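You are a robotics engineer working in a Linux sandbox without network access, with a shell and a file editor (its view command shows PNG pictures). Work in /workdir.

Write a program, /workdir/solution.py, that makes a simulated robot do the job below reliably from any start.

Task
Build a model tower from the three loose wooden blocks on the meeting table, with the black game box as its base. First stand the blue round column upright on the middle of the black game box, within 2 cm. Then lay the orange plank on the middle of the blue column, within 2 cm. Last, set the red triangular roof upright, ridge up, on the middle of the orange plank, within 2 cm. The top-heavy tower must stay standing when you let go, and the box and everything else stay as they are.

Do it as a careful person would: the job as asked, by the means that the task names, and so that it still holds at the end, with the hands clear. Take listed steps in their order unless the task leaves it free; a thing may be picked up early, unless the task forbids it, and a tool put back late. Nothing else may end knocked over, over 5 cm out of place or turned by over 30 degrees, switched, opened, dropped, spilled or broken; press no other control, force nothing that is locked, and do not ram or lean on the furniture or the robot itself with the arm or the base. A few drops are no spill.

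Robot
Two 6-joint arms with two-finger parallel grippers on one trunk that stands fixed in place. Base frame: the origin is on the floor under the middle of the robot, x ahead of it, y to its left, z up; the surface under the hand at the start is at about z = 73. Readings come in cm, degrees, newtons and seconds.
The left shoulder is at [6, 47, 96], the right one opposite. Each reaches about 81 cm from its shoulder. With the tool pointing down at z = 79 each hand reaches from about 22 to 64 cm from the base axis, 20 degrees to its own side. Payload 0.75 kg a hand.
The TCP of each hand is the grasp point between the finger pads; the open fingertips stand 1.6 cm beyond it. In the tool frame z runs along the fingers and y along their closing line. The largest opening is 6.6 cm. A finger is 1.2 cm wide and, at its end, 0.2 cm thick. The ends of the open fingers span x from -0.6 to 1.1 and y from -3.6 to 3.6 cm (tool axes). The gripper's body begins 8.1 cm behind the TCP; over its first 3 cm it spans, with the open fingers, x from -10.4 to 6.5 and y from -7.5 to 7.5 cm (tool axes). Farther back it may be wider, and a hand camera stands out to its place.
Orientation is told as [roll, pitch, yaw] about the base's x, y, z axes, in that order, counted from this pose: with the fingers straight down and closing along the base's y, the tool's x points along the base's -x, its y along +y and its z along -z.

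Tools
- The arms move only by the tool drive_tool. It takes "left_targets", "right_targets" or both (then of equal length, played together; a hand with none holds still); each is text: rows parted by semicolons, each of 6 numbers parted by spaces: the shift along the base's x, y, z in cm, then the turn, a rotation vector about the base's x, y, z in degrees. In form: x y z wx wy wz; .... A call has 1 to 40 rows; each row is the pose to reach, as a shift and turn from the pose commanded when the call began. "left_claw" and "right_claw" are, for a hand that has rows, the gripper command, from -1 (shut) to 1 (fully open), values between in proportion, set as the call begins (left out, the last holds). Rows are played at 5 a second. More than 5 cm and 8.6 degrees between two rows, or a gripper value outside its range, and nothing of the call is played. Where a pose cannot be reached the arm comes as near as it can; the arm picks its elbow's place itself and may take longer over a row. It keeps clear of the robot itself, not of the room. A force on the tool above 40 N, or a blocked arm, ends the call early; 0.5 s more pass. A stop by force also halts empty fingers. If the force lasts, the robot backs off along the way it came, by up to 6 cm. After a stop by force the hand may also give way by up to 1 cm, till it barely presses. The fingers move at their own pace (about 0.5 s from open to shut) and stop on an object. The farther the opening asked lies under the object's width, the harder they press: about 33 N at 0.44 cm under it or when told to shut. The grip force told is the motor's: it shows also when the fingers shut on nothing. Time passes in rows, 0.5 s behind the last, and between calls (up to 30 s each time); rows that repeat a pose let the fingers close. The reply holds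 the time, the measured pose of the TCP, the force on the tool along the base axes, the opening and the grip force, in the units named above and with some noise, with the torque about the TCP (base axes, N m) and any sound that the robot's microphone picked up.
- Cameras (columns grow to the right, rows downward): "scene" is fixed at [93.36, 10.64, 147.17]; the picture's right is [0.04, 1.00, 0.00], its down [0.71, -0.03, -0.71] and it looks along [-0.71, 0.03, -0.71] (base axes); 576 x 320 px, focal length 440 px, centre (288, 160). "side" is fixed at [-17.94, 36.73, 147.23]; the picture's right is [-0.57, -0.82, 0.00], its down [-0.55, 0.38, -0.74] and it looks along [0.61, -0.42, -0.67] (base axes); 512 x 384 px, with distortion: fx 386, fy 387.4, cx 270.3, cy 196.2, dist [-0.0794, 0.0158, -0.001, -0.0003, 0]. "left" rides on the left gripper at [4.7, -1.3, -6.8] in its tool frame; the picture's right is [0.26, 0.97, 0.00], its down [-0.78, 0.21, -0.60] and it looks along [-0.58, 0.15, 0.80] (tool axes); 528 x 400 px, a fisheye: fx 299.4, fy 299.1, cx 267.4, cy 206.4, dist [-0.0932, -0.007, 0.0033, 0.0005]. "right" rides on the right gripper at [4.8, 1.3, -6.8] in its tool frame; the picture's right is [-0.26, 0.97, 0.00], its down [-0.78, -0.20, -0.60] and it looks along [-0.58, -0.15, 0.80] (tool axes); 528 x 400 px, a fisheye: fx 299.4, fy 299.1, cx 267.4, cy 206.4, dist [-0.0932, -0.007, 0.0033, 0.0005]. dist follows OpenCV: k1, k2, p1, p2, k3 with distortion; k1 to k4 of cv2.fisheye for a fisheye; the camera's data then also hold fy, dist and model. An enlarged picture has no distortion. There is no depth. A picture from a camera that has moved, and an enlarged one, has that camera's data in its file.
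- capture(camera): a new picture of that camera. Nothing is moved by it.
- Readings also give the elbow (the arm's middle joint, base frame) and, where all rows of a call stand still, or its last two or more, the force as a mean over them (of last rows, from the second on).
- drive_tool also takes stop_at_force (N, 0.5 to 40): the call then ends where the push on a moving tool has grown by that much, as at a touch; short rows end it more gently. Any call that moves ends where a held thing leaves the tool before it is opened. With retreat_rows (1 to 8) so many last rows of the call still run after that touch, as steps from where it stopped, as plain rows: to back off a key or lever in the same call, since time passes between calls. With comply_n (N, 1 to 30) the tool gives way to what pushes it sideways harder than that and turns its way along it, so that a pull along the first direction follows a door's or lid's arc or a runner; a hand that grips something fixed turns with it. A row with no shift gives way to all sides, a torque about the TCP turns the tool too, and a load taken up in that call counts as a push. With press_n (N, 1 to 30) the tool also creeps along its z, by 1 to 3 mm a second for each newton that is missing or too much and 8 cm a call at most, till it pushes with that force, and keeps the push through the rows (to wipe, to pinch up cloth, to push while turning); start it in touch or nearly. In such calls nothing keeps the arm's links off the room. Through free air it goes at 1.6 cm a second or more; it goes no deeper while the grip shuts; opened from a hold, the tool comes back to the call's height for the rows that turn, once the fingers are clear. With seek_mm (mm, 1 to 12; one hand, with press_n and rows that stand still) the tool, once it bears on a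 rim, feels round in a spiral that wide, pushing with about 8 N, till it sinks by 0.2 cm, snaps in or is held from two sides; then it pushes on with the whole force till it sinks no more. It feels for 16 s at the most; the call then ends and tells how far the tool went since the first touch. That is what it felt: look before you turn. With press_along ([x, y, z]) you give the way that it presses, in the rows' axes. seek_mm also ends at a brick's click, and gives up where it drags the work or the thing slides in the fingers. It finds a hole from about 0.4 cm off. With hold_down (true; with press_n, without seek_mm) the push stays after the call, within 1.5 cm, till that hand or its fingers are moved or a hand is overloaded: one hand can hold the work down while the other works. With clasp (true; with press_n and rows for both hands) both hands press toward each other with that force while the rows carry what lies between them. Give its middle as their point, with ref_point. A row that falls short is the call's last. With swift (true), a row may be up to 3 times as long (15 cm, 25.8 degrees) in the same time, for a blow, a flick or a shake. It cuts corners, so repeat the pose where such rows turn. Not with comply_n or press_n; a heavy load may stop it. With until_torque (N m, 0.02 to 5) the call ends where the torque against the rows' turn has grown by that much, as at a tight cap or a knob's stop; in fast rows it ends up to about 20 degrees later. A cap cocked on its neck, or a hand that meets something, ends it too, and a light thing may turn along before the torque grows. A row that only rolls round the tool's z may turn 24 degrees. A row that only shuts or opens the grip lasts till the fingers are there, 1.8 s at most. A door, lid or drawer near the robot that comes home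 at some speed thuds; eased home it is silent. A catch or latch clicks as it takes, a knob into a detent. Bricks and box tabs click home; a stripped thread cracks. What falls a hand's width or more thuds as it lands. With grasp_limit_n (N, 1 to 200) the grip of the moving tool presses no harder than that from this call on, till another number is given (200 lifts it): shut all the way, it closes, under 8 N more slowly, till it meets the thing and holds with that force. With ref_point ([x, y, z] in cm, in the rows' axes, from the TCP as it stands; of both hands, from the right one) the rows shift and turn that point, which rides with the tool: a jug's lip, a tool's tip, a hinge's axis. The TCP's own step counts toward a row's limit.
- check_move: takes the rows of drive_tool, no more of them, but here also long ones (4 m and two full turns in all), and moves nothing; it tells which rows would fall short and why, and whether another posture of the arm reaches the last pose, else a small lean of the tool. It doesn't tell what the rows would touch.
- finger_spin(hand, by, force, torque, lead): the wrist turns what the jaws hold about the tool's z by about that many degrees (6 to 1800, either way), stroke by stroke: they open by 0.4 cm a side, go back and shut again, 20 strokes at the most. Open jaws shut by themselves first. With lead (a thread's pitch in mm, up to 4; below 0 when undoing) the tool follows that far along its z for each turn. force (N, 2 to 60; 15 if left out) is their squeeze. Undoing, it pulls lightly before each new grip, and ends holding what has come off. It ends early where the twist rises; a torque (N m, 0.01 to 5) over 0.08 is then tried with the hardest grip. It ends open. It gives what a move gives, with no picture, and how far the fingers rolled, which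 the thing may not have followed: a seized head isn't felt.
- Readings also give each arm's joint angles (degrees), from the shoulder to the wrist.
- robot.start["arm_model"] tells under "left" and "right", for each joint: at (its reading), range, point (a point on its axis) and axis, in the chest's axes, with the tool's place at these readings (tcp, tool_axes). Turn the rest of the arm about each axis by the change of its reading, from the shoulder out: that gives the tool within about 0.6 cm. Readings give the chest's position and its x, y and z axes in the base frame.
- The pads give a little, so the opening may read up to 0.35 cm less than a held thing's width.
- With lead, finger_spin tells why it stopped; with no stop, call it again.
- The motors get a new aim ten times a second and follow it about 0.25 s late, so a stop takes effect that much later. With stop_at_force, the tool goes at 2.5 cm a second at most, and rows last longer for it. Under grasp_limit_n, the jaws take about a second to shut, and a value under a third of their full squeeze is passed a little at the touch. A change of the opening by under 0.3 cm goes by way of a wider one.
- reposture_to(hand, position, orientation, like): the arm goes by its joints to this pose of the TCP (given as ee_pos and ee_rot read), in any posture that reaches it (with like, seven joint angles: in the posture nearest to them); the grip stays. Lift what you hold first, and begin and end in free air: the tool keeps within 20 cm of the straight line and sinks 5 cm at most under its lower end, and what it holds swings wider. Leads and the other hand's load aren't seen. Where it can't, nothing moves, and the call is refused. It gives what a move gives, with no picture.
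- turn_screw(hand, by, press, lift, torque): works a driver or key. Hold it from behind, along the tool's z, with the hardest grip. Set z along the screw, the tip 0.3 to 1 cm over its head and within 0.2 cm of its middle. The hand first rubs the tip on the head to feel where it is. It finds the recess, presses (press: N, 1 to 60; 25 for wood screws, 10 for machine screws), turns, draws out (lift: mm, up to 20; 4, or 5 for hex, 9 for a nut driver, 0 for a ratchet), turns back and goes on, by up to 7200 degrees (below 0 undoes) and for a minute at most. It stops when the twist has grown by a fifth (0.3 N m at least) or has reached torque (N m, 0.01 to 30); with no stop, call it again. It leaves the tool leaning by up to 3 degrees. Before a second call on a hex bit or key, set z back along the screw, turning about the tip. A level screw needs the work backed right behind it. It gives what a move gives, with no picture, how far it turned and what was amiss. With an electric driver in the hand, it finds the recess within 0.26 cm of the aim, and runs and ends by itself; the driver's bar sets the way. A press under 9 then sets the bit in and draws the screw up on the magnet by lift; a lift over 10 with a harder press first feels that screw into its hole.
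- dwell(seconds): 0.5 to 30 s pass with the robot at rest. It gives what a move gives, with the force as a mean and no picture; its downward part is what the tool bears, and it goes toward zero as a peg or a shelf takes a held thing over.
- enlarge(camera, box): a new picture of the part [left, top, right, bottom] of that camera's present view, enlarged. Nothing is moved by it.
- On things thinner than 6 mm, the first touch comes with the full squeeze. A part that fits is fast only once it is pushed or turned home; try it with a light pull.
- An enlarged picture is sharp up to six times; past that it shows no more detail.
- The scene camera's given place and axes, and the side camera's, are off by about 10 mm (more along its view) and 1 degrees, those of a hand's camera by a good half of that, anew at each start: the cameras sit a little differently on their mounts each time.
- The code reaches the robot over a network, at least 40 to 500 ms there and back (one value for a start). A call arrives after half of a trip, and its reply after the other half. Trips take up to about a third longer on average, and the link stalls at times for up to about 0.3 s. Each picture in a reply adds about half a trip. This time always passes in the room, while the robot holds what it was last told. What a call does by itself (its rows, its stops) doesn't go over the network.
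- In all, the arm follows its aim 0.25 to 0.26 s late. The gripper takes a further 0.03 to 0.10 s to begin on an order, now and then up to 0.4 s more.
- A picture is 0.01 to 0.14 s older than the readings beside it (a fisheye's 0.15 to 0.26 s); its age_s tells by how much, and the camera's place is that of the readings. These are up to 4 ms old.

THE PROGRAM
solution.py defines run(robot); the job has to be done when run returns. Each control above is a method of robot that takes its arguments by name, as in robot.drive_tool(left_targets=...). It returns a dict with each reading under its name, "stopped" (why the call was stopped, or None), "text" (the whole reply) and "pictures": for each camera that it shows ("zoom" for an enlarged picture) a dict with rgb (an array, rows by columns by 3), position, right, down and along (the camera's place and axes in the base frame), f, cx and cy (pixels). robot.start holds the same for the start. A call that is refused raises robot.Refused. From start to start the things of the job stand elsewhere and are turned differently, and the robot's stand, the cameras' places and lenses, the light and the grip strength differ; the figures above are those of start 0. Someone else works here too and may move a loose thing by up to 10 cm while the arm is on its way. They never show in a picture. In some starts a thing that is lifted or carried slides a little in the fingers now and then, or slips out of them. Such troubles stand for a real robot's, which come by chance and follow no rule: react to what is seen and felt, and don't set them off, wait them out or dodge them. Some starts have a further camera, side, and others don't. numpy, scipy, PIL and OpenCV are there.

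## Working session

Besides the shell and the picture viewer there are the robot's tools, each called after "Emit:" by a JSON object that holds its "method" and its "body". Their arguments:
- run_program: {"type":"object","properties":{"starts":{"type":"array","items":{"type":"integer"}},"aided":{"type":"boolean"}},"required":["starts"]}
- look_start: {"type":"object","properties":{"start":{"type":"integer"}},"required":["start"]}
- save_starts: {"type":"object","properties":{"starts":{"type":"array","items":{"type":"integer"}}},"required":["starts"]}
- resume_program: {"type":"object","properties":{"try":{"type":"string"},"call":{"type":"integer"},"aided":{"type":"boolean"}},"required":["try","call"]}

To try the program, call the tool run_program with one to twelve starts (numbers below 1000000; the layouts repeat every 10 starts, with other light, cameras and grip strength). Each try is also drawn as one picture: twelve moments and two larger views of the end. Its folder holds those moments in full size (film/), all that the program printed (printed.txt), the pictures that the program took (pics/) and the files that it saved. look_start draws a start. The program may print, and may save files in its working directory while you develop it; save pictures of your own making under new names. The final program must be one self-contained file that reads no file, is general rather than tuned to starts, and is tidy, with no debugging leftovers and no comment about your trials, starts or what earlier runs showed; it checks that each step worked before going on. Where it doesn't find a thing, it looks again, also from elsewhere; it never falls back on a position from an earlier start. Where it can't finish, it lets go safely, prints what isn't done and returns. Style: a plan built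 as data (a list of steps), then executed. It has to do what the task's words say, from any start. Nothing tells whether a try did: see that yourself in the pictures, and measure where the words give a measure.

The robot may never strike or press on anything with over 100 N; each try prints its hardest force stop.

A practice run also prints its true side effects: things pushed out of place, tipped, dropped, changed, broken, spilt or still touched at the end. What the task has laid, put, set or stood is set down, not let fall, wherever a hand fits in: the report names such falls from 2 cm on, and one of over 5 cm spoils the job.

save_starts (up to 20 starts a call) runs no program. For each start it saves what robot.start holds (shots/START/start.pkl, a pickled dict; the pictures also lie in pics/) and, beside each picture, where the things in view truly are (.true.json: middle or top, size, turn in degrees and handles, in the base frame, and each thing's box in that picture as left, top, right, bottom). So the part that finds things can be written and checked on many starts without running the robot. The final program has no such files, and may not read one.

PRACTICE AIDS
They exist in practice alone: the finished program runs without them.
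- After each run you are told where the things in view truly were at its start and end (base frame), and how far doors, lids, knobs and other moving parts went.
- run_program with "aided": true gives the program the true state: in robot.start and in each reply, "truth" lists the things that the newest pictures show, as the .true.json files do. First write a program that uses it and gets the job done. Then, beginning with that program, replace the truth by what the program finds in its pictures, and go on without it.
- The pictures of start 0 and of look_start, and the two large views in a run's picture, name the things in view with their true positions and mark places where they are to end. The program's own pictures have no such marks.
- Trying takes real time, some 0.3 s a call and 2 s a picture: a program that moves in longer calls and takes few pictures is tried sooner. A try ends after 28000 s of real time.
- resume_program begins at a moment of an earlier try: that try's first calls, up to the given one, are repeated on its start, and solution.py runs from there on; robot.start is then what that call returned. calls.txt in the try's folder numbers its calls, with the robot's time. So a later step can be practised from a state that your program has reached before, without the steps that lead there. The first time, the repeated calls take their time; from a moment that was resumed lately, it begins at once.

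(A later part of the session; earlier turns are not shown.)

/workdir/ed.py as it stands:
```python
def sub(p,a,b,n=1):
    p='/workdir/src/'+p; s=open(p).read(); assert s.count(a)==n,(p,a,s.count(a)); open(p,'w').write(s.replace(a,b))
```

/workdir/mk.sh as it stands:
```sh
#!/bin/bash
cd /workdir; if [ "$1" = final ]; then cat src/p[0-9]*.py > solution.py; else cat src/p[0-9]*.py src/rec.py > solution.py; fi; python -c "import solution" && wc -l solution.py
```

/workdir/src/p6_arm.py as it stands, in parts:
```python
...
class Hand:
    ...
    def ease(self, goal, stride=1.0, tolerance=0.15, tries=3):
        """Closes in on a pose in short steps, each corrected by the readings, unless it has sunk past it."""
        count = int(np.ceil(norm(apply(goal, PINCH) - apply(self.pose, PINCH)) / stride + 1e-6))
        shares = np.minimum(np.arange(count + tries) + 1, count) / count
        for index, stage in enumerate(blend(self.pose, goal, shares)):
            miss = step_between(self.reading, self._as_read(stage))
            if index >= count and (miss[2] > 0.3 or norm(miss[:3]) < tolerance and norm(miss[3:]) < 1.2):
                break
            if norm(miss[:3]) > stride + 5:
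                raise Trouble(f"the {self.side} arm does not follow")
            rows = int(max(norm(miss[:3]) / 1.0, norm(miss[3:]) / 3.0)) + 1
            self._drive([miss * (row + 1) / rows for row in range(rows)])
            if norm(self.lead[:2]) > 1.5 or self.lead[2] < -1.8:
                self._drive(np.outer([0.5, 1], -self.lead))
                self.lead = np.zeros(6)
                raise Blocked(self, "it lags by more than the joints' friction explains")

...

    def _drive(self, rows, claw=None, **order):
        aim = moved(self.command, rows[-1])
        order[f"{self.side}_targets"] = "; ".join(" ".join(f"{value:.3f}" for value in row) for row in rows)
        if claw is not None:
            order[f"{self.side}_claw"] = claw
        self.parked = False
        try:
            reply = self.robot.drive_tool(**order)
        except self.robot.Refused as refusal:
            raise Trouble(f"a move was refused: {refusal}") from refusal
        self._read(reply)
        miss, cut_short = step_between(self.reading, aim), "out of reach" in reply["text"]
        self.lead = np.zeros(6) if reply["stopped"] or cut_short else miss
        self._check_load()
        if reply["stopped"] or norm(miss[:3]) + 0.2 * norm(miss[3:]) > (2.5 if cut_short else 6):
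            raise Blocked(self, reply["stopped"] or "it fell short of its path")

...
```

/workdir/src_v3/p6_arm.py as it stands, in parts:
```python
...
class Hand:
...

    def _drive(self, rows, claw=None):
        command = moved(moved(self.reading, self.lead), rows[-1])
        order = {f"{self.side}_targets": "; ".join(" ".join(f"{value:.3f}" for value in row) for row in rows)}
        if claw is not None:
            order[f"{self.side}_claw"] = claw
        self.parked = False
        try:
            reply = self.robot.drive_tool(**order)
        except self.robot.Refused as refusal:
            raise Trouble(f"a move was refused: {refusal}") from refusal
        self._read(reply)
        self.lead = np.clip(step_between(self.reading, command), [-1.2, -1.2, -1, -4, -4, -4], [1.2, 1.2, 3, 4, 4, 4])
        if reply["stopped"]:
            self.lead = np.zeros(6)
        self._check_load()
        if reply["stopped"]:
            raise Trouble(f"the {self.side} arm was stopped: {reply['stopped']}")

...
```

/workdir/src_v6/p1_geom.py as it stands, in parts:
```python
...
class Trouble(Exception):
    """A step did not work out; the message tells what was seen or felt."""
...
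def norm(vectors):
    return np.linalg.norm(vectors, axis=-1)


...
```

```bash
cd /workdir; cat > /tmp/e.py <<'E'
from ed import sub
sub('p6_arm.py', '''    def _drive(self, rows, claw=None, **order):''', '''    def _drive(self, rows, claw=None):''')
sub('p6_arm.py', '''        order[f"{self.side}_targets"] = "; ".join(" ".join(f"{value:.3f}" for value in row) for row in rows)
''', '''        text = "; ".join(" ".join(f"{value:.3f}" for value in row) for row in rows)
        order = {f"{self.side}_targets": text}
''')
sub('p6_arm.py', '''            if norm(miss[:3]) > stride + 5:
                raise Trouble(f"the {self.side} arm does not follow")
''', '')
E
PYTHONPATH=. python /tmp/e.py; ./mk.sh; sed -n 160,255p src/p6_arm.py
```

```text
1877 solution.py
        view.screens, view.held = screens, (self.load, self.hold) if self.load else None
        Fingers(self.opening).cover(view)
        return view

    def follow(self, path):
        """Moves along a path through free air, and comes to rest on or a little above its end."""
        pace = (1.6, 5.0) if self.load else (2.5, 7.0)
        path = paced(path, *pace)
        leads = np.outer(np.linspace(1, 0, len(path)), self.lead * [1, 1, 0, 1, 1, 1]) + [0, 0, SAG, 0, 0, 0]
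        aims = np.array([moved(self._as_read(frame), lead) for frame, lead in zip(path, leads)])
        aims = paced([self.command, *within_reach(self.shoulder, aims, MOST_STRETCH)], *pace)
        for first in range(1, len(aims), 24):
            self._drive([step_between(self.command, aim) for aim in aims[first:first + 24]])

    def ease(self, goal, stride=1.0, tolerance=0.15, tries=3):
        """Closes in on a pose in short steps, each corrected by the readings, unless it has sunk past it."""
        count = int(np.ceil(norm(apply(goal, PINCH) - apply(self.pose, PINCH)) / stride + 1e-6))
        shares = np.minimum(np.arange(count + tries) + 1, count) / count
        for index, stage in enumerate(blend(self.pose, goal, shares)):
            miss = step_between(self.reading, self._as_read(stage))
            if index >= count and (miss[2] > 0.3 or norm(miss[:3]) < tolerance and norm(miss[3:]) < 1.2):
                break
            rows = int(max(norm(miss[:3]) / 1.0, norm(miss[3:]) / 3.0)) + 1
            self._drive([miss * (row + 1) / rows for row in range(rows)])
            if norm(self.lead[:2]) > 1.5 or self.lead[2] < -1.8:
                self._drive(np.outer([0.5, 1], -self.lead))
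                self.lead = np.zeros(6)
                raise Blocked(self, "it lags by more than the joints' friction explains")

    def touch_down(self, gap, patience=1.0):
        """Sinks till the held block is felt to rest, and says whether it does.

        Friction holds the arm up as well, so before the gap is closed the command has to go on
        in vain by as much as `patience`.
        """
        floor, pressed = self.reading[2, 3] - gap, 0.0
        while self.reading[2, 3] > floor - 1.4:
            height = self.reading[2, 3]
            step = np.clip(height - floor - 0.1, 0.2, 0.4)
            self._drive([np.r_[-step * UP, 0, 0, 0]])
            sunk = height - self.reading[2, 3]
            pressed = pressed + step - sunk if sunk < step / 2 else 0.0
            if pressed > (patience if self.reading[2, 3] > floor + 0.15 else 0.1):
                if pressed > 0.45:
                    self._drive([np.r_[(pressed - 0.2) * UP, 0, 0, 0]])
                return True
        return False

    def back_off(self):
        self.follow(np.array([self.pose, self.pose @ STAND_OFF]))

    def shut(self):
        self._drive(np.zeros((5, 6)), claw=-1)

    def take_up(self, block, frame):
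        """Notes that it holds a block that lay in this pose; the fingers have squared and centred it."""
        hold = inverse(self.pose) @ frame
        across = hold[:3, 1] * np.sign(hold[1, 1] or 1)
        turn = unit(np.cross(across, [0, 1, 0])) * np.degrees(np.arccos(min(across[1], 1)))
        middle = apply(hold, block.middle) * [1, 0, 1]
        self.load, self.hold = block, pose(middle, rot(turn) @ hold[:3, :3]) @ pose(-block.middle)

    def release(self):
        self.load = self.hold = None
        self._drive(np.zeros((4, 6)), claw=1)

    def _as_read(self, true_pose):
        return moved(true_pose, -self.errors.step(true_pose))

    def _drive(self, rows, claw=None):
        aim = moved(self.command, rows[-1])
        text = "; ".join(" ".join(f"{value:.3f}" for value in row) for row in rows)
        order = {f"{self.side}_targets": text}
        if claw is not None:
            order[f"{self.side}_claw"] = claw
        self.parked = False
        try:
            reply = self.robot.drive_tool(**order)
        except self.robot.Refused as refusal:
            raise Trouble(f"a move was refused: {refusal}") from refusal
        self._read(reply)
        miss, cut_short = step_between(self.reading, aim), "out of reach" in reply["text"]
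        self.lead = np.zeros(6) if reply["stopped"] or cut_short else miss
        self._check_load()
        if reply["stopped"] or norm(miss[:3]) + 0.2 * norm(miss[3:]) > (2.5 if cut_short else 6):
            raise Blocked(self, reply["stopped"] or "it fell short of its path")

    def _check_load(self):
        if self.load and self.opening < 1.5:
            lost, self.load, self.hold = self.load, None, None
            raise Dropped(lost, self.pose[:3, 3])

    def _read(self, reply):
        turn = Rotation.from_euler("xyz", reply[f"{self.side}_ee_rot"], degrees=True).as_matrix()
        before, self.reading = self.reading, pose(reply[f"{self.side}_ee_pos"], turn @ FINGERS_DOWN)
        self.errors.fade(step_between(before, self.reading))
```

Emit:
{"method": "run_program", "body": {"starts": [137,133,122,130], "aided": true}}

```text
start 137: the program ran to its end; ended at 276 s after 171 calls; force stops 0; side effects: none; picture: runs/030_start137/film.png
truly, at the start (base frame, cm): toy column middle [50.3, 32.6, 75.5], turned 63.0 degrees; game box middle [51.8, 4.6, 75.0], turned 14.0 degrees; toy plank middle [42.6, 33.4, 74.0], turned -135.0 degrees; toy roof middle [21.5, -3.0, 74.7], turned -135.0 degrees; torn carton front flap middle [54.8, 61.5, 96.6], turned to 100.0 degrees (shut 0.0, open 130.0); bag of wetsuits middle [72.7, 52.0, 91.3], turned -118.0 degrees; torn carton middle [72.7, 52.0, 83.0], turned -118.0 degrees
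truly, at the end (base frame, cm): toy column middle [51.8, 4.8, 79.5], turned -29.0 degrees; game box middle [51.8, 4.6, 75.0], turned 14.0 degrees; toy plank middle [51.7, 4.6, 83.0], turned 145.0 degrees; toy roof middle [51.6, 4.7, 85.7], turned -35.0 degrees; torn carton front flap middle [54.8, 61.5, 96.6], turned to 100.0 degrees (shut 0.0, open 130.0)
truly, parts that move: torn carton front flap turns from 0 (shut) to 130 (open) degrees: 100 at the start, 100 to 100 on the way, 100 at the end
 65 Trouble: the orange plank is no longer between the fingers.

start 133: the program ran to its end; ended at 220 s after 144 calls; force stops 0; side effects: none; picture: runs/030_start133/film.png
truly, at the start (base frame, cm): toy column middle [43.9, 34.0, 75.5], turned 121.0 degrees; game box middle [51.3, 0.2, 75.0], turned -31.0 degrees; toy plank middle [59.9, 18.7, 74.0], turned -135.0 degrees; toy roof middle [25.0, -10.2, 74.7], turned -135.0 degrees; torn carton front flap middle [54.7, 61.5, 96.6], turned to 100.0 degrees (shut 0.0, open 130.0); bag of wetsuits middle [72.7, 52.0, 91.3], turned -118.0 degrees; torn carton middle [72.7, 52.0, 83.0], turned -118.0 degrees
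truly, at the end (base frame, cm): toy column middle [51.4, -0.2, 79.5], turned -2.0 degrees; game box middle [51.3, 0.1, 75.0], turned -31.0 degrees; toy plank middle [51.5, -0.2, 83.0], turned 139.0 degrees; toy roof middle [51.5, 0.0, 85.7], turned -41.0 degrees; torn carton front flap middle [54.7, 61.5, 96.6], turned to 100.0 degrees (shut 0.0, open 130.0)
truly, parts that move: torn carton front flap turns from 0 (shut) to 130 (open) degrees: 100 at the start, 100 to 100 on the way, 100 at the end

start 122: the program ran to its end; ended at 309 s after 164 calls; force stops 0; side effects: none; picture: runs/030_start122/film.png
truly, at the start (base frame, cm): toy column middle [52.5, 4.0, 75.5], turned -135.0 degrees; game box middle [49.5, -12.0, 75.0], turned 132.0 degrees; toy plank middle [55.2, 13.2, 74.0], turned -135.0 degrees; toy roof middle [28.8, -15.8, 74.7], turned -135.0 degrees
truly, at the end (base frame, cm): toy column middle [49.4, -12.2, 79.5], turned -113.0 degrees; game box middle [49.4, -12.2, 75.0], turned 132.0 degrees; toy plank middle [49.1, -11.4, 83.0], turned 121.0 degrees; toy roof middle [49.2, -11.6, 85.7], turned 100.0 degrees; torn carton front flap middle [51.2, 58.0, 96.6], turned to 100.0 degrees (shut 0.0, open 130.0)
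truly, parts that move: torn carton front flap turns from 0 (shut) to 130 (open) degrees: 100 at the start, 100 to 100 on the way, 100 at the end
 46 Trouble: the orange plank is not where it was seen.

start 130: the program ran to its end; ended at 353 s after 208 calls; force stops 0; side effects: none; picture: runs/030_start130/film.png
truly, at the start (base frame, cm): toy column middle [42.4, 24.5, 75.5], turned 152.0 degrees; game box middle [44.4, 1.1, 75.0], turned 140.0 degrees; toy plank middle [49.8, 18.2, 74.0], turned -135.0 degrees; toy roof middle [26.0, -12.6, 74.7], turned -135.0 degrees; torn carton front flap middle [54.8, 61.5, 96.6], turned to 100.0 degrees (shut 0.0, open 130.0); bag of wetsuits middle [72.7, 52.0, 91.3], turned -118.0 degrees
truly, at the end (base frame, cm): toy column middle [44.4, 1.1, 79.5], turned 102.0 degrees; game box middle [44.4, 1.1, 75.0], turned 140.0 degrees; toy plank middle [44.5, 1.1, 83.0], turned -70.0 degrees; toy roof middle [44.4, 1.1, 85.7], turned 90.0 degrees; torn carton front flap middle [54.8, 61.5, 96.6], turned to 100.0 degrees (shut 0.0, open 130.0)
truly, parts that move: torn carton front flap turns from 0 (shut) to 130 (open) degrees: 100 at the start, 100 to 100 on the way, 100 at the end
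 93 Trouble: the orange plank is no longer between the fingers.
```

```bash
cd /workdir; mkdir -p src_v7 && cp src/*.py src_v7/; sed -n 1,100p runs/030_start122/dbg.txt | cut -c1-215
```

```text
  0 survey {'me box': ([49.5, -11.5, 77.0], 133, 0), 'd roof': ([28.7, -15.4, 73.0], 46, 0), ' plank': ([54.4, 14.1, 73.0], 46, 0), 'column': ([52.3, 4.5, 73.0], 0, 0)} cpu 22
  0 LEG carry blue column right cost 6.3 along 0 skew 0 [52.3  4.5 75.7] yaw 50 lean 37 d 56.8 q [ 3. 29. -4. 17.] 
  0   route l worst 0.0 top 101
  1   route r worst 0.5 top 96
  4    look r lid 112/113 111/113 112/113. roll 1.7 off [-0.6  1.1  0.3] [ 1.3 -0.7  0.2] sd 0.17 
  4      inspect blue column True credit 0.94 shown 0.81 pinch [-5.14 -4.63 10.13] err [-0.    0.12 -0.  ] tilt 0.0/0
 13      eased, miss [-0.13  0.03  0.01  0.2   0.13  0.22]
 15    look r lid  roll 1.7 off [-0.5  1.   0.3] [ 1.3 -0.8  0.2] sd 0.48 
 15      inspect blue column True credit 0.97 shown 0.94 pinch [-0.03  0.25  5.81] err [ 0.15 -0.08 -0.  ] tilt 0.0/0
 19      eased, miss [ 0.02  0.1   0.02 -0.04 -0.1  -0.45]
 21    look r lid 25/26 25/26 25/27. roll 1.8 off [-0.7  1.2  0.4] [ 1.1 -0.7  0.1] sd 0.14 
 21      inspect blue column True credit 0.71 shown 0.43 pinch [-0.17 -0.15  2.53] err [ 0.08  0.15 -0.  ] tilt 0.0/0
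 22    shut 3.42
 24    look r lid 27/27 27/27 27/27. roll 1.9 off [-0.7  1.2  0.4] [ 0.9 -0.6  0.1] sd 0.10 load [0.97, 0.97] max 0.97 of 2 w 3.42 mid [-0.01 -0.01  1.16] err [-0.03  0.18  0.01] tilt 0.2/0
 24   place [ 49.4 -11.8  79.3] yaw 73 lean 37 d 46.1 q [ 52.  32. -84.  41.]
 24   route r worst 1.3 top 83
 27    look r lid 226/229 227/229 227/229. roll 1.8 off [-0.2  1.   0. ] [-0.3 -0.4 -0.4] sd 0.10 load [0.89, 0.9] max 0.90 of 2 w 3.42 mid [ 0.07 -0.02  1.12] err [-0.18  0.03  0.02] tilt 2.3/3
 30      eased, miss [-0.06 -0.01 -0.12  0.04  0.23 -0.12]
 32    look r lid 194/202 194/202 193/201. roll 1.9 off [-0.3  1.  -0. ] [-0.2 -0.3 -0.3] sd 0.08 load [0.85, 0.9] max 0.90 of 2 w 3.42 mid [ 0.06 -0.02  1.13] err [-0.1   0.05 -0.  ] tilt 0.3/1
 33      eased, miss [ 0.04 -0.05 -0.12 -0.17  0.36 -0.01]
 35    look r lid 171/180 171/180 171/179. roll 1.8 off [-0.3  1.  -0. ] [-0.2 -0.3 -0.2] sd 0.08 load [0.79, 0.79] max 0.82 of 76 w 3.42 mid [ 0.05 -0.03  1.16] err [-0.07  0.04 -0.  ] tilt 0.7/1
 38    touch_down True gap 0.58 moved [-0.03  0.01 -0.59  0.12 -0.04  0.  ]
 42    look r lid 287/294 287/294 287/294. roll 1.9 off [-0.2  0.9 -0. ] [-0.6 -0.4 -0.3] sd 0.14 
 42      inspect blue column True credit 0.90 shown 1.00 pinch [6.39 1.07 8.57] err [-0.08  0.16 -0.  ] tilt 0.0/0
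 42   PUT [0.1, inf, inf]
 42 LEG carry orange plank left cost 7.5 along 0 skew 0 [54.4 14.1 74.1] yaw -134 lean -15 d 57.8 q [16. 71. 89. 16.] RELAY [33.  6.]
 42   route r worst 0.1 top 101
 43   route l worst 2.6 top 103
 46    look l lid 166/174 166/174 171/173. roll 1.7 off [-0.5  0.7 -0.2] [-3.1  2.2  0. ] sd 0.37 
 46      inspect orange plank False credit 0.24 shown 1.00 pinch [-2.76  0.72 11.25] err [-4.39  1.42  0.  ] tilt 0.0/0
 46 Trouble: the orange plank is not where it was seen.
 46   route l worst 3.0 top 101
 53 survey {'me box': ([49.5, -11.5, 77.0], 133, 0), 'd roof': ([28.7, -15.4, 73.0], 46, 0), ' plank': ([61.0, 14.7, 73.0], 49, 0), 'column': ([49.4, -11.4, 77.0], -117, 0)} cpu 64
 53 LEG carry orange plank left cost 9.5 along 0 skew -32 [61.2 14.5 74.2] yaw 17 lean 45 d 55.6 q [ 55.  47. -93.  17.] 
 53   route l worst 0.3 top 104
 56    look l lid  roll -0.1 off [-0.4  0.4 -0.4] [-1.8  2.9 -0.9] sd 0.72 
 56      inspect orange plank True credit 0.85 shown 1.00 pinch [-4.81  4.71  7.85] err [ 0.67 -1.25  0.  ] tilt 0.0/0
 64      eased, miss [ 0.04  0.03  0.09 -0.56 -0.12  0.22]
 66    look l lid  roll -0.5 off [-0.4  0.6 -0.3] [-1.7  2.7 -1. ] sd 0.65 
 66      inspect orange plank True credit 0.92 shown 1.00 pinch [ 0.15 -0.69  4.02] err [ 0.44 -1.14  0.  ] tilt 0.0/0
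 72      eased, miss [-0.08 -0.25  0.16  0.05 -0.1  -0.57]
 74    look l lid  roll -0.3 off [-0.3  0.5 -0.4] [-1.7  2.8 -0.9] sd 0.60 
 74      inspect orange plank True credit 0.86 shown 1.00 pinch [ 0.45 -0.25  0.89] err [ 0.31 -1.32  0.  ] tilt 0.0/0
 78      eased, miss [ 0.13 -0.08  0.29 -0.14 -0.53  0.22]
 80    look l lid  roll -0.4 off [-0.2  0.5 -0.5] [-1.5  2.5 -1. ] sd 0.56 
 80      inspect orange plank True credit 0.77 shown 1.00 pinch [-0.09 -0.23  0.9 ] err [ 0.26 -1.38  0.  ] tilt 0.0/0
 81    shut 3.9
 83    look l lid  roll -0.3 off [-0.2  0.5 -0.5] [-1.5  2.4 -0.9] sd 0.53 load [0.5, 0.86] max 0.86 of 2 w 3.90 mid [0.47 0.12 0.89] err [ 0.56 -1.13 -0.06] tilt 1.6/0
 83   place [ 49.5 -11.7  82.9] yaw -56 lean 43 d 59.0 q [-3. 37.  4. 16.]
 83   vantage [3.27 5.85 0.  ]
 83   route l worst 1.4 top 87
 86    look l lid 47/62 47/62 62/63. roll -0.9 off [0.5 1.  0.4] [-1.7 -0.4 -0.6] sd 0.36 load [0.85, 0.83] max 0.89 of 76 w 3.90 mid [0.48 0.12 0.9 ] err [ 0.35 -0.39 -0.3 ] tilt 0.4/1
 86      inspect blue column True credit 0.62 shown 0.93 pinch [-7.43  0.55 12.15] err [-0.18  0.05 -0.  ] tilt 0.0/0
 86   route l worst 3.1 top 89
 89    look l lid 71/72 71/72 71/72. roll -0.7 off [0.2 1.  0.6] [-1.5 -0.2 -0.6] sd 0.30 load [0.86, 0.86] max 0.86 of 2 w 3.90 mid [0.49 0.12 0.91] err [ 0.08 -0.24 -0.01] tilt 0.6/2
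 96      eased, miss [ 0.02  0.    0.58 -0.12 -0.36  0.04]
 98    look l lid 59/63 59/63 59/63. roll -0.7 off [0.3 1.1 0.6] [-1.5 -0.2 -0.6] sd 0.21 load [0.9, 0.91] max 0.91 of 2 w 3.90 mid [0.53 0.11 0.93] err [ 0.   -0.16 -0.03] tilt 0.7/2
103    touch_down True gap 0.82 moved [-0.06 -0.07 -0.52 -0.09  0.02 -0.04]
107    look l lid 131/143 131/143 131/143. roll -1.3 off [0.3 1.  0.6] [-1.4 -0.4 -0.3] sd 0.21 
107      inspect orange plank True credit 0.90 shown 1.00 pinch [-6.18 -0.65  6.09] err [-0.01 -0.2  -0.  ] tilt 0.0/0
107   PUT [0.1, 0.59, inf]
107 LEG carry red roof right cost 1.0 along 0 skew 0 [ 28.7 -15.4  74.4] yaw 46 lean -15 d 44.7 q [ 2. 61.  6. 41.] 
107   route l worst 0.0 top 101
108   route r worst 0.0 top 104
111    look r lid 165/180 165/180 165/180. roll 2.6 off [-0.1  1.  -0.1] [ 0.1 -1.8  0.3] sd 0.30 
111      inspect red roof True credit 0.86 shown 1.00 pinch [ 0.53  0.03 11.8 ] err [-0.21  0.12  0.05] tilt 0.0/0
119      eased, miss [ 0.08  0.12  0.05  0.13 -0.11 -0.02]
121    look r lid  roll 2.6 off [-0.1  0.9 -0. ] [ 0.1 -1.7  0.3] sd 0.49 
121      inspect red roof True credit 0.88 shown 1.00 pinch [-0.2  -0.04  4.21] err [-0.22  0.12  0.05] tilt 0.0/0
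127      eased, miss [ 0.02  0.03  0.08  0.16 -0.28 -0.22]
129    look r lid  roll 2.6 off [-0.1  0.9 -0.1] [ 0.1 -1.6  0.3] sd 0.52 
129      inspect red roof True credit 0.94 shown 1.00 pinch [0.05 0.01 1.4 ] err [-0.23  0.08  0.05] tilt 0.0/0
130    shut 3.87
132    look r lid  roll 2.6 off [-0.1  0.9 -0.1] [-0.3 -1.1  0.3] sd 0.50 load [0.91, 0.94] max 0.94 of 2 w 3.87 mid [ 0.37 -0.01  1.34] err [-0.19  0.02 -0.05] tilt 0.6/0
132   place [ 49.2 -11.   85.4] yaw -79 lean -16 d 54.3 q [ 16.  68. 107.  36.]
132   vantage [-8.24 -4.71  0.  ]
132   route r worst 0.2 top 89
136    look r lid 122/125 122/125 121/125. roll 2.1 off [-0.   0.8 -0. ] [-0.4 -1.  -0.2] sd 0.31 load [0.98, 0.99] max 0.99 of 2 w 3.87 mid [0.33 0.   1.37] err [-0.25  0.18 -0.05] tilt 1.8/2
136      inspect orange plank True credit 0.96 shown 0.99 pinch [  0.17 -10.05   8.14] err [-0.04  0.   -0.  ] tilt 0.0/0
136   route r worst 0.7 top 90
139    look r lid 120/124 120/124 119/124. roll 2.4 off [-0.   0.8  0.1] [-0.  -1.1 -0.3] sd 0.30 load [0.97, 0.95] max 0.97 of 2 w 3.87 mid [0.33 0.   1.37] err [-0.1  -0.01 -0.  ] tilt 1.2/1
144      eased, miss [-0.03  0.04  0.07  0.04  0.13  0.16]
146    look r lid 127/131 127/131 127/131. roll 2.3 off [-0.1  0.8  0. ] [-0.  -0.9 -0.3] sd 0.22 load [0.95, 0.95] max 0.95 of 2 w 3.87 mid [0.31 0.   1.36] err [-0.08 -0.05  0.07] tilt 0.5/1
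147      eased, miss [ 0.01  0.06 -0.13 -0.25 -0.24  0.08]
149    look r lid 124/127 124/127 124/127. roll 2.2 off [-0.1  0.8  0. ] [-0.  -0.8 -0.2] sd 0.19 load [0.96, 0.95] max 0.96 of 2 w 3.87 mid [0.3  0.   1.37] err [-0.13  0.   -0.03] tilt 0.5/1
153    touch_down True gap 0.49 moved [ 0.12  0.03 -0.51  0.11 -0.49 -0.04]
157    look r lid 205/209 205/209 205/209. roll 2.5 off [-0.   0.8  0.1] [-0.1 -1.1 -0.2] sd 0.29 
157      inspect red roof True credit 0.89 shown 1.00 pinch [ 0.91 -0.11  9.71] err [-0.11  0.    0.05] tilt 0.0/0
157   PUT [0.1, 0.59, 0.0]
157   route r worst 2.0 top 101
164 survey {'me box': ([49.5, -11.5, 77.0], 133, 0), 'column': ([49.4, -11.4, 77.0], -117, 0), ' plank': ([49.2, -10.9, 82.0], -59, 0), 'd roof': ([49.2, -10.9, 84.0], -78, 0)} cpu 90
164 cpu 90 extra pics None
```

```bash
cd /workdir; ./mk.sh final; awk 'length > 110 {print FILENAME": "FNR": "length}' solution.py; cp solution.py final_v7_backup.txt; md5sum solution.py; grep -c "truth\|pickle\|open(" solution.py
```

```text
1797 solution.py
8a5b404696fcfd17da9edf4a1cbb1c9b  solution.py
0
```

Emit:
{"method": "run_program", "body": {"starts": [140,141,142,143,144,145,146,147,148,149]}}

```text
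start 140: the program ran to its end; ended at 220 s after 166 calls; force stops 0; side effects: none; picture: runs/031_start140/film.png
truly, at the start (base frame, cm): toy column middle [42.4, 24.5, 75.5], turned 152.0 degrees; game box middle [44.4, 1.1, 75.0], turned 140.0 degrees; toy plank middle [49.8, 18.2, 74.0], turned -135.0 degrees; toy roof middle [26.0, -12.6, 74.7], turned -135.0 degrees; torn carton front flap middle [54.8, 61.5, 96.6], turned to 100.0 degrees (shut 0.0, open 130.0); bag of wetsuits middle [72.7, 52.0, 91.3], turned -118.0 degrees; torn carton middle [72.7, 52.0, 83.0], turned -118.0 degrees
truly, at the end (base frame, cm): toy column middle [44.4, 1.0, 79.5], turned 91.0 degrees; game box middle [44.4, 1.1, 75.0], turned 139.0 degrees; toy plank middle [44.4, 1.1, 83.0], turned 150.0 degrees; toy roof middle [44.8, 1.2, 85.7], turned 19.0 degrees; torn carton front flap middle [54.8, 61.5, 96.6], turned to 100.0 degrees (shut 0.0, open 130.0)
truly, parts that move: torn carton front flap turns from 0 (shut) to 130 (open) degrees: 100 at the start, 100 to 100 on the way, 100 at the end

start 141: the program ran to its end; ended at 255 s after 146 calls; force stops 0; side effects: none; picture: runs/031_start141/film.png
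truly, at the start (base frame, cm): toy column middle [43.4, 6.8, 75.5], turned -172.0 degrees; game box middle [52.3, -6.1, 75.0], turned -135.0 degrees; toy plank middle [52.6, 17.1, 74.0], turned -135.0 degrees; toy roof middle [25.5, -14.7, 74.7], turned -135.0 degrees; torn carton front flap middle [54.7, 61.5, 96.6], turned to 100.0 degrees (shut 0.0, open 130.0)
truly, at the end (base frame, cm): toy column middle [52.6, -6.0, 79.5], turned 173.0 degrees; game box middle [52.3, -6.1, 75.0], turned -135.0 degrees; toy plank middle [52.6, -5.9, 83.0], turned 136.0 degrees; toy roof middle [52.5, -5.9, 85.7], turned 25.0 degrees; torn carton front flap middle [54.7, 61.5, 96.6], turned to 100.0 degrees (shut 0.0, open 130.0)
truly, parts that move: torn carton front flap turns from 0 (shut) to 130 (open) degrees: 100 at the start, 100 to 100 on the way, 100 at the end

start 142: the program ran to its end; ended at 266 s after 189 calls; force stops 0; side effects: none; picture: runs/031_start142/film.png
truly, at the start (base frame, cm): toy column middle [52.5, 4.0, 75.5], turned -135.0 degrees; game box middle [49.5, -12.0, 75.0], turned 132.0 degrees; toy plank middle [55.2, 13.2, 74.0], turned -135.0 degrees; toy roof middle [28.8, -15.8, 74.7], turned -135.0 degrees
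truly, at the end (base frame, cm): toy column middle [49.3, -12.0, 79.5], turned -94.0 degrees; game box middle [49.5, -12.0, 75.0], turned 132.0 degrees; toy plank middle [49.4, -11.8, 83.0], turned 72.0 degrees; toy roof middle [49.3, -12.0, 85.7], turned 72.0 degrees; torn carton front flap middle [51.2, 58.0, 96.6], turned to 100.0 degrees (shut 0.0, open 130.0)
truly, parts that move: torn carton front flap turns from 0 (shut) to 130 (open) degrees: 100 at the start, 100 to 100 on the way, 100 at the end

start 143: the program ran to its end; ended at 285 s after 216 calls; force stops 0; side effects: none; picture: runs/031_start143/film.png
truly, at the start (base frame, cm): toy column middle [43.9, 34.0, 75.5], turned 121.0 degrees; game box middle [51.3, 0.1, 75.0], turned -31.0 degrees; toy plank middle [59.9, 18.7, 74.0], turned -135.0 degrees; toy roof middle [25.0, -10.3, 74.7], turned -135.0 degrees; torn carton front flap middle [54.8, 61.5, 96.6], turned to 100.0 degrees (shut 0.0, open 130.0)
truly, at the end (base frame, cm): toy column middle [51.1, 0.5, 79.5], turned 29.0 degrees; game box middle [51.3, 0.1, 75.0], turned -31.0 degrees; toy plank middle [51.2, 0.4, 83.0], turned 139.0 degrees; toy roof middle [51.3, 0.5, 85.7], turned -41.0 degrees; torn carton front flap middle [54.8, 61.5, 96.6], turned to 100.0 degrees (shut 0.0, open 130.0)
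truly, parts that move: torn carton front flap turns from 0 (shut) to 130 (open) degrees: 100 at the start, 100 to 100 on the way, 100 at the end
Trouble: the red roof is not where it was seen.

start 144: the program ran to its end; ended at 245 s after 168 calls; force stops 0; side effects: none; picture: runs/031_start144/film.png
truly, at the start (base frame, cm): toy column middle [46.4, 7.5, 75.5], turned 27.0 degrees; game box middle [42.2, -18.9, 75.0], turned 94.0 degrees; toy plank middle [67.3, -20.8, 74.0], turned 180.0 degrees; toy roof middle [24.4, -19.4, 74.7], turned 180.0 degrees; game box middle [39.9, -66.8, 80.7], turned -81.0 degrees
truly, at the end (base frame, cm): toy column middle [42.4, -18.8, 79.5], turned 56.0 degrees; game box middle [42.2, -18.9, 75.0], turned 94.0 degrees; toy plank middle [42.3, -18.9, 83.0], turned 165.0 degrees; toy roof middle [42.4, -19.3, 85.7], turned -17.0 degrees; game box middle [39.9, -66.8, 80.7], turned -81.0 degrees; game box middle [39.3, -64.3, 75.6], turned -77.0 degrees
Trouble: the blue column is not where it was seen.

start 145: the program ran to its end; ended at 254 s after 154 calls; force stops 0; side effects: none; picture: runs/031_start145/film.png
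truly, at the start (base frame, cm): toy column middle [42.2, 23.0, 75.5], turned 50.0 degrees; game box middle [36.2, 6.5, 75.0], turned 127.0 degrees; toy plank middle [55.2, 18.5, 74.0], turned -135.0 degrees; toy roof middle [25.7, -17.3, 74.7], turned -135.0 degrees; torn carton front flap middle [51.2, 58.0, 96.6], turned to 100.0 degrees (shut 0.0, open 130.0); bag of wetsuits middle [69.2, 48.5, 91.3], turned -118.0 degrees; torn carton middle [69.2, 48.5, 83.0], turned -118.0 degrees; swim fin middle [81.3, 35.3, 108.4], turned -52.0 degrees; torn carton left flap middle [78.9, 66.8, 96.0], turned to 110.0 degrees (shut 0.0, open 130.0)
truly, at the end (base frame, cm): toy column middle [36.4, 6.4, 79.5], turned 50.0 degrees; game box middle [36.2, 6.5, 75.0], turned 127.0 degrees; toy plank middle [36.3, 6.5, 83.0], turned 158.0 degrees; toy roof middle [36.4, 6.4, 85.7], turned 29.0 degrees; torn carton front flap middle [51.2, 58.0, 96.6], turned to 100.0 degrees (shut 0.0, open 130.0)
truly, parts that move: torn carton front flap turns from 0 (shut) to 130 (open) degrees: 100 at the start, 100 to 100 on the way, 100 at the end; torn carton left flap turns from 0 (shut) to 130 (open) degrees: 110 at the start, 110 to 110 on the way, 110 at the end

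start 146: the program ran to its end; ended at 268 s after 150 calls; force stops 0; side effects: none; picture: runs/031_start146/film.png
truly, at the start (base frame, cm): toy column middle [50.3, 21.8, 75.5], turned 86.0 degrees; game box middle [51.8, -3.8, 75.0], turned -56.0 degrees; toy plank middle [63.6, 18.2, 74.0], turned -135.0 degrees; toy roof middle [29.0, -17.8, 74.7], turned -135.0 degrees; torn carton front flap middle [61.8, 54.5, 96.6], turned to 100.0 degrees (shut 0.0, open 130.0)
truly, at the end (base frame, cm): toy column middle [52.0, -3.8, 79.5], turned 5.0 degrees; game box middle [51.8, -3.8, 75.0], turned -56.0 degrees; toy plank middle [52.1, -3.8, 83.0], turned 135.0 degrees; toy roof middle [52.3, -3.7, 85.7], turned 15.0 degrees; torn carton front flap middle [61.8, 54.5, 96.6], turned to 100.0 degrees (shut 0.0, open 130.0)
truly, parts that move: torn carton front flap turns from 0 (shut) to 130 (open) degrees: 100 at the start, 100 to 100 on the way, 100 at the end

start 147: the program ran to its end; ended at 356 s after 195 calls; force stops 0; side effects: none; picture: runs/031_start147/film.png
truly, at the start (base frame, cm): toy column middle [50.3, 32.6, 75.5], turned 63.0 degrees; game box middle [51.8, 4.6, 75.0], turned 14.0 degrees; toy plank middle [42.6, 33.4, 74.0], turned -135.0 degrees; toy roof middle [21.5, -3.0, 74.7], turned -135.0 degrees; torn carton front flap middle [54.8, 61.5, 96.6], turned to 100.0 degrees (shut 0.0, open 130.0); bag of wetsuits middle [72.7, 52.0, 91.3], turned -118.0 degrees; torn carton middle [72.7, 52.0, 83.0], turned -118.0 degrees
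truly, at the end (base frame, cm): toy column middle [51.8, 4.5, 79.5], turned 13.0 degrees; game box middle [51.8, 4.6, 75.0], turned 14.0 degrees; toy plank middle [51.8, 4.4, 83.0], turned 145.0 degrees; toy roof middle [51.8, 4.4, 85.7], turned -43.0 degrees; torn carton front flap middle [54.8, 61.5, 96.6], turned to 100.0 degrees (shut 0.0, open 130.0)
truly, parts that move: torn carton front flap turns from 0 (shut) to 130 (open) degrees: 100 at the start, 100 to 100 on the way, 100 at the end
Trouble: the blue column is not where it was seen.
Trouble: the red roof is no longer between the fingers.

start 148: the program ran to its end; ended at 236 s after 167 calls; force stops 0; side effects: none; picture: runs/031_start148/film.png
truly, at the start (base frame, cm): toy column middle [45.2, 5.9, 75.5], turned 13.0 degrees; game box middle [45.3, -14.7, 75.0], turned 72.0 degrees; toy plank middle [67.2, -14.5, 74.0], turned 180.0 degrees; toy roof middle [22.4, -20.9, 74.7], turned 180.0 degrees; game box middle [39.9, -56.8, 80.7], turned -81.0 degrees; game box middle [39.3, -54.3, 75.6], turned -77.0 degrees
truly, at the end (base frame, cm): toy column middle [45.3, -14.6, 79.5], turned 36.0 degrees; game box middle [45.3, -14.7, 75.0], turned 72.0 degrees; toy plank middle [45.4, -14.5, 83.0], turned 152.0 degrees; toy roof middle [45.5, -14.6, 85.7], turned 141.0 degrees; game box middle [39.9, -56.8, 80.7], turned -81.0 degrees; game box middle [39.3, -54.3, 75.6], turned -77.0 degrees
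Trouble: the red roof is not where it was seen.

start 149: the program ran to its end; ended at 220 s after 145 calls; force stops 0; side effects: none; picture: runs/031_start149/film.png
truly, at the start (base frame, cm): toy column middle [39.6, 25.6, 75.5], turned 147.0 degrees; game box middle [41.3, -9.2, 75.0], turned -135.0 degrees; toy plank middle [47.7, 14.5, 74.0], turned -135.0 degrees; toy roof middle [29.8, -31.0, 74.7], turned -135.0 degrees; torn carton front flap middle [51.2, 50.9, 96.6], turned to 100.0 degrees (shut 0.0, open 130.0); bag of wetsuits middle [69.2, 41.4, 91.3], turned -118.0 degrees
truly, at the end (base frame, cm): toy column middle [41.4, -9.1, 79.5], turned 31.0 degrees; game box middle [41.3, -9.2, 75.0], turned -135.0 degrees; toy plank middle [41.3, -9.0, 83.0], turned 124.0 degrees; toy roof middle [41.4, -9.0, 85.7], turned 124.0 degrees; torn carton front flap middle [51.2, 50.9, 96.6], turned to 100.0 degrees (shut 0.0, open 130.0)
truly, parts that move: torn carton front flap turns from 0 (shut) to 130 (open) degrees: 100 at the start, 100 to 100 on the way, 100 at the end
```

Emit:
{"method": "run_program", "body": {"starts": [150,151,152,153,154,155,156,157,158,159]}}

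```text
start 150: the program ran to its end; ended at 260 s after 145 calls; force stops 0; side effects: none; picture: runs/032_start150/film.png
truly, at the start (base frame, cm): toy column middle [42.4, 24.5, 75.5], turned 152.0 degrees; game box middle [44.4, 1.1, 75.0], turned 140.0 degrees; toy plank middle [49.8, 18.3, 74.0], turned -135.0 degrees; toy roof middle [26.0, -12.6, 74.7], turned -135.0 degrees; torn carton front flap middle [54.7, 61.5, 96.6], turned to 100.0 degrees (shut 0.0, open 130.0); bag of wetsuits middle [72.7, 52.0, 91.3], turned -118.0 degrees; torn carton middle [72.7, 52.0, 83.0], turned -118.0 degrees; swim fin middle [84.8, 38.9, 108.4], turned -52.0 degrees
truly, at the end (base frame, cm): toy column middle [44.7, 1.1, 79.5], turned 112.0 degrees; game box middle [44.4, 1.1, 75.0], turned 140.0 degrees; toy plank middle [44.7, 1.0, 83.0], turned 130.0 degrees; toy roof middle [44.6, 0.9, 85.7], turned 79.0 degrees; torn carton front flap middle [54.7, 61.5, 96.6], turned to 100.0 degrees (shut 0.0, open 130.0)
truly, parts that move: torn carton front flap turns from 0 (shut) to 130 (open) degrees: 100 at the start, 100 to 100 on the way, 100 at the end

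start 151: the program ran to its end; ended at 295 s after 165 calls; force stops 0; side effects: none; picture: runs/032_start151/film.png
truly, at the start (base frame, cm): toy column middle [43.4, 6.8, 75.5], turned -172.0 degrees; game box middle [52.3, -6.1, 75.0], turned -135.0 degrees; toy plank middle [52.6, 17.1, 74.0], turned -135.0 degrees; toy roof middle [25.5, -14.7, 74.7], turned -135.0 degrees
truly, at the end (base frame, cm): toy column middle [52.6, -5.9, 79.5], turned 179.0 degrees; game box middle [52.3, -6.1, 75.0], turned -135.0 degrees; toy plank middle [52.6, -5.7, 83.0], turned 135.0 degrees; toy roof middle [52.9, -5.4, 85.7], turned 21.0 degrees; torn carton front flap middle [54.7, 61.5, 96.6], turned to 100.0 degrees (shut 0.0, open 130.0)
truly, parts that move: torn carton front flap turns from 0 (shut) to 130 (open) degrees: 100 at the start, 100 to 100 on the way, 100 at the end
Trouble: the red roof is not where it was seen.

start 152: the program ran to its end; ended at 288 s after 214 calls; force stops 0; side effects: none; picture: runs/032_start152/film.png
truly, at the start (base frame, cm): toy column middle [52.5, 4.0, 75.5], turned -135.0 degrees; game box middle [49.5, -12.0, 75.0], turned 132.0 degrees; toy plank middle [55.2, 13.2, 74.0], turned -135.0 degrees; toy roof middle [28.8, -15.8, 74.7], turned -135.0 degrees
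truly, at the end (base frame, cm): toy column middle [49.4, -12.2, 79.5], turned -103.0 degrees; game box middle [49.5, -12.0, 75.0], turned 132.0 degrees; toy plank middle [49.4, -12.3, 83.0], turned 82.0 degrees; toy roof middle [49.1, -12.4, 85.7], turned 82.0 degrees; torn carton front flap middle [51.2, 58.0, 96.6], turned to 100.0 degrees (shut 0.0, open 130.0)
truly, parts that move: torn carton front flap turns from 0 (shut) to 130 (open) degrees: 100 at the start, 100 to 100 on the way, 100 at the end

start 153: the program ran to its end; ended at 180 s after 150 calls; force stops 0; side effects: none; picture: runs/032_start153/film.png
truly, at the start (base frame, cm): toy column middle [43.9, 34.0, 75.5], turned 121.0 degrees; game box middle [51.3, 0.1, 75.0], turned -31.0 degrees; toy plank middle [59.9, 18.7, 74.0], turned -135.0 degrees; toy roof middle [25.0, -10.3, 74.7], turned -135.0 degrees; torn carton front flap middle [54.8, 61.5, 96.6], turned to 100.0 degrees (shut 0.0, open 130.0)
truly, at the end (base frame, cm): toy column middle [51.4, 0.2, 79.5], turned 36.0 degrees; game box middle [51.3, 0.1, 75.0], turned -31.0 degrees; toy plank middle [51.4, 0.4, 83.0], turned 139.0 degrees; toy roof middle [51.6, 0.4, 85.7], turned -42.0 degrees; torn carton front flap middle [54.8, 61.5, 96.6], turned to 100.0 degrees (shut 0.0, open 130.0)
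truly, parts that move: torn carton front flap turns from 0 (shut) to 130 (open) degrees: 100 at the start, 100 to 100 on the way, 100 at the end

start 154: the program ran to its end; ended at 314 s after 185 calls; force stops 0; side effects: none; picture: runs/032_start154/film.png
truly, at the start (base frame, cm): toy column middle [46.4, 7.5, 75.5], turned 27.0 degrees; game box middle [42.2, -18.9, 75.0], turned 94.0 degrees; toy plank middle [67.3, -20.8, 74.0], turned 180.0 degrees; toy roof middle [24.4, -19.4, 74.7], turned 180.0 degrees; game box middle [39.9, -66.8, 80.7], turned -81.0 degrees; game box middle [39.3, -64.3, 75.6], turned -77.0 degrees
truly, at the end (base frame, cm): toy column middle [42.4, -18.9, 79.5], turned 94.0 degrees; game box middle [42.2, -18.9, 75.0], turned 94.0 degrees; toy plank middle [42.3, -18.9, 83.0], turned -175.0 degrees; toy roof middle [42.7, -18.8, 85.7], turned 4.0 degrees; game box middle [39.9, -66.8, 80.7], turned -81.0 degrees; game box middle [39.3, -64.3, 75.6], turned -77.0 degrees
Trouble: the orange plank is no longer between the fingers.

start 155: the program ran to its end; ended at 215 s after 158 calls; force stops 0; side effects: none; picture: runs/032_start155/film.png
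truly, at the start (base frame, cm): toy column middle [42.2, 23.0, 75.5], turned 50.0 degrees; game box middle [36.2, 6.5, 75.0], turned 127.0 degrees; toy plank middle [55.2, 18.5, 74.0], turned -135.0 degrees; toy roof middle [25.7, -17.3, 74.7], turned -135.0 degrees; torn carton front flap middle [51.2, 58.0, 96.6], turned to 100.0 degrees (shut 0.0, open 130.0); bag of wetsuits middle [69.2, 48.5, 91.3], turned -118.0 degrees; torn carton middle [69.2, 48.5, 83.0], turned -118.0 degrees; swim fin middle [81.3, 35.3, 108.4], turned -52.0 degrees
truly, at the end (base frame, cm): toy column middle [36.3, 6.4, 79.5], turned 50.0 degrees; game box middle [36.2, 6.5, 75.0], turned 127.0 degrees; toy plank middle [36.4, 6.4, 83.0], turned 158.0 degrees; toy roof middle [36.5, 6.2, 85.7], turned 18.0 degrees; torn carton front flap middle [51.2, 58.0, 96.6], turned to 100.0 degrees (shut 0.0, open 130.0)
truly, parts that move: torn carton front flap turns from 0 (shut) to 130 (open) degrees: 100 at the start, 100 to 100 on the way, 100 at the end

start 156: the program ran to its end; ended at 234 s after 151 calls; force stops 0; side effects: none; picture: runs/032_start156/film.png
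truly, at the start (base frame, cm): toy column middle [50.3, 21.9, 75.5], turned 86.0 degrees; game box middle [51.8, -3.8, 75.0], turned -56.0 degrees; toy plank middle [63.6, 18.2, 74.0], turned -135.0 degrees; toy roof middle [29.0, -17.8, 74.7], turned -135.0 degrees; torn carton front flap middle [61.8, 54.5, 96.6], turned to 100.0 degrees (shut 0.0, open 130.0); bag of wetsuits middle [79.8, 44.9, 91.3], turned -118.0 degrees; torn carton middle [79.8, 44.9, 83.0], turned -118.0 degrees
truly, at the end (base frame, cm): toy column middle [51.9, -4.0, 79.5], turned 23.0 degrees; game box middle [51.8, -3.8, 75.0], turned -56.0 degrees; toy plank middle [51.9, -4.1, 83.0], turned 136.0 degrees; toy roof middle [51.9, -4.2, 85.7], turned 6.0 degrees; torn carton front flap middle [61.8, 54.5, 96.6], turned to 100.0 degrees (shut 0.0, open 130.0)
truly, parts that move: torn carton front flap turns from 0 (shut) to 130 (open) degrees: 100 at the start, 100 to 100 on the way, 100 at the end

start 157: the program ran to its end; ended at 258 s after 169 calls; force stops 0; side effects: none; picture: runs/032_start157/film.png
truly, at the start (base frame, cm): toy column middle [50.3, 32.6, 75.5], turned 63.0 degrees; game box middle [51.8, 4.6, 75.0], turned 14.0 degrees; toy plank middle [42.6, 33.4, 74.0], turned -135.0 degrees; toy roof middle [21.5, -3.0, 74.7], turned -135.0 degrees; torn carton front flap middle [54.8, 61.5, 96.6], turned to 100.0 degrees (shut 0.0, open 130.0); bag of wetsuits middle [72.7, 52.0, 91.3], turned -118.0 degrees; torn carton middle [72.7, 52.0, 83.0], turned -118.0 degrees
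truly, at the end (base frame, cm): toy column middle [51.8, 4.4, 79.5], turned 10.0 degrees; game box middle [51.8, 4.6, 75.0], turned 14.0 degrees; toy plank middle [51.9, 4.3, 83.0], turned 163.0 degrees; toy roof middle [51.4, 4.2, 85.7], turned -17.0 degrees; torn carton front flap middle [54.8, 61.5, 96.6], turned to 100.0 degrees (shut 0.0, open 130.0)
truly, parts that move: torn carton front flap turns from 0 (shut) to 130 (open) degrees: 100 at the start, 100 to 100 on the way, 100 at the end
Trouble: the blue column is not where it was seen.

start 158: the program ran to its end; ended at 200 s after 150 calls; force stops 0; side effects: none; picture: runs/032_start158/film.png
truly, at the start (base frame, cm): toy column middle [45.2, 5.9, 75.5], turned 13.0 degrees; game box middle [45.3, -14.7, 75.0], turned 72.0 degrees; toy plank middle [67.2, -14.5, 74.0], turned -180.0 degrees; toy roof middle [22.4, -20.9, 74.7], turned -180.0 degrees; game box middle [39.9, -56.8, 80.7], turned -81.0 degrees; game box middle [39.3, -54.3, 75.6], turned -77.0 degrees
truly, at the end (base frame, cm): toy column middle [45.3, -14.8, 79.5], turned -34.0 degrees; game box middle [45.3, -14.7, 75.0], turned 73.0 degrees; toy plank middle [45.2, -14.7, 83.0], turned 153.0 degrees; toy roof middle [45.3, -15.0, 85.7], turned -28.0 degrees; game box middle [39.9, -56.8, 80.7], turned -81.0 degrees; game box middle [39.3, -54.3, 75.6], turned -77.0 degrees

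start 159: the program ran to its end; ended at 199 s after 148 calls; force stops 0; side effects: none; picture: runs/032_start159/film.png
truly, at the start (base frame, cm): toy column middle [39.6, 25.6, 75.5], turned 147.0 degrees; game box middle [41.3, -9.2, 75.0], turned -135.0 degrees; toy plank middle [47.7, 14.5, 74.0], turned -135.0 degrees; toy roof middle [29.8, -31.0, 74.7], turned -135.0 degrees; torn carton front flap middle [51.2, 50.9, 96.6], turned to 100.0 degrees (shut 0.0, open 130.0); bag of wetsuits middle [69.2, 41.4, 91.3], turned -118.0 degrees; torn carton middle [69.2, 41.4, 83.0], turned -118.0 degrees; swim fin middle [81.3, 28.3, 108.4], turned -52.0 degrees
truly, at the end (base frame, cm): toy column middle [41.3, -9.1, 79.5], turned 52.0 degrees; game box middle [41.3, -9.2, 75.0], turned -135.0 degrees; toy plank middle [41.2, -9.0, 83.0], turned 125.0 degrees; toy roof middle [41.3, -9.1, 85.7], turned 125.0 degrees; torn carton front flap middle [51.2, 50.9, 96.6], turned to 100.0 degrees (shut 0.0, open 130.0)
truly, parts that move: torn carton front flap turns from 0 (shut) to 130 (open) degrees: 100 at the start, 100 to 100 on the way, 100 at the end
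```

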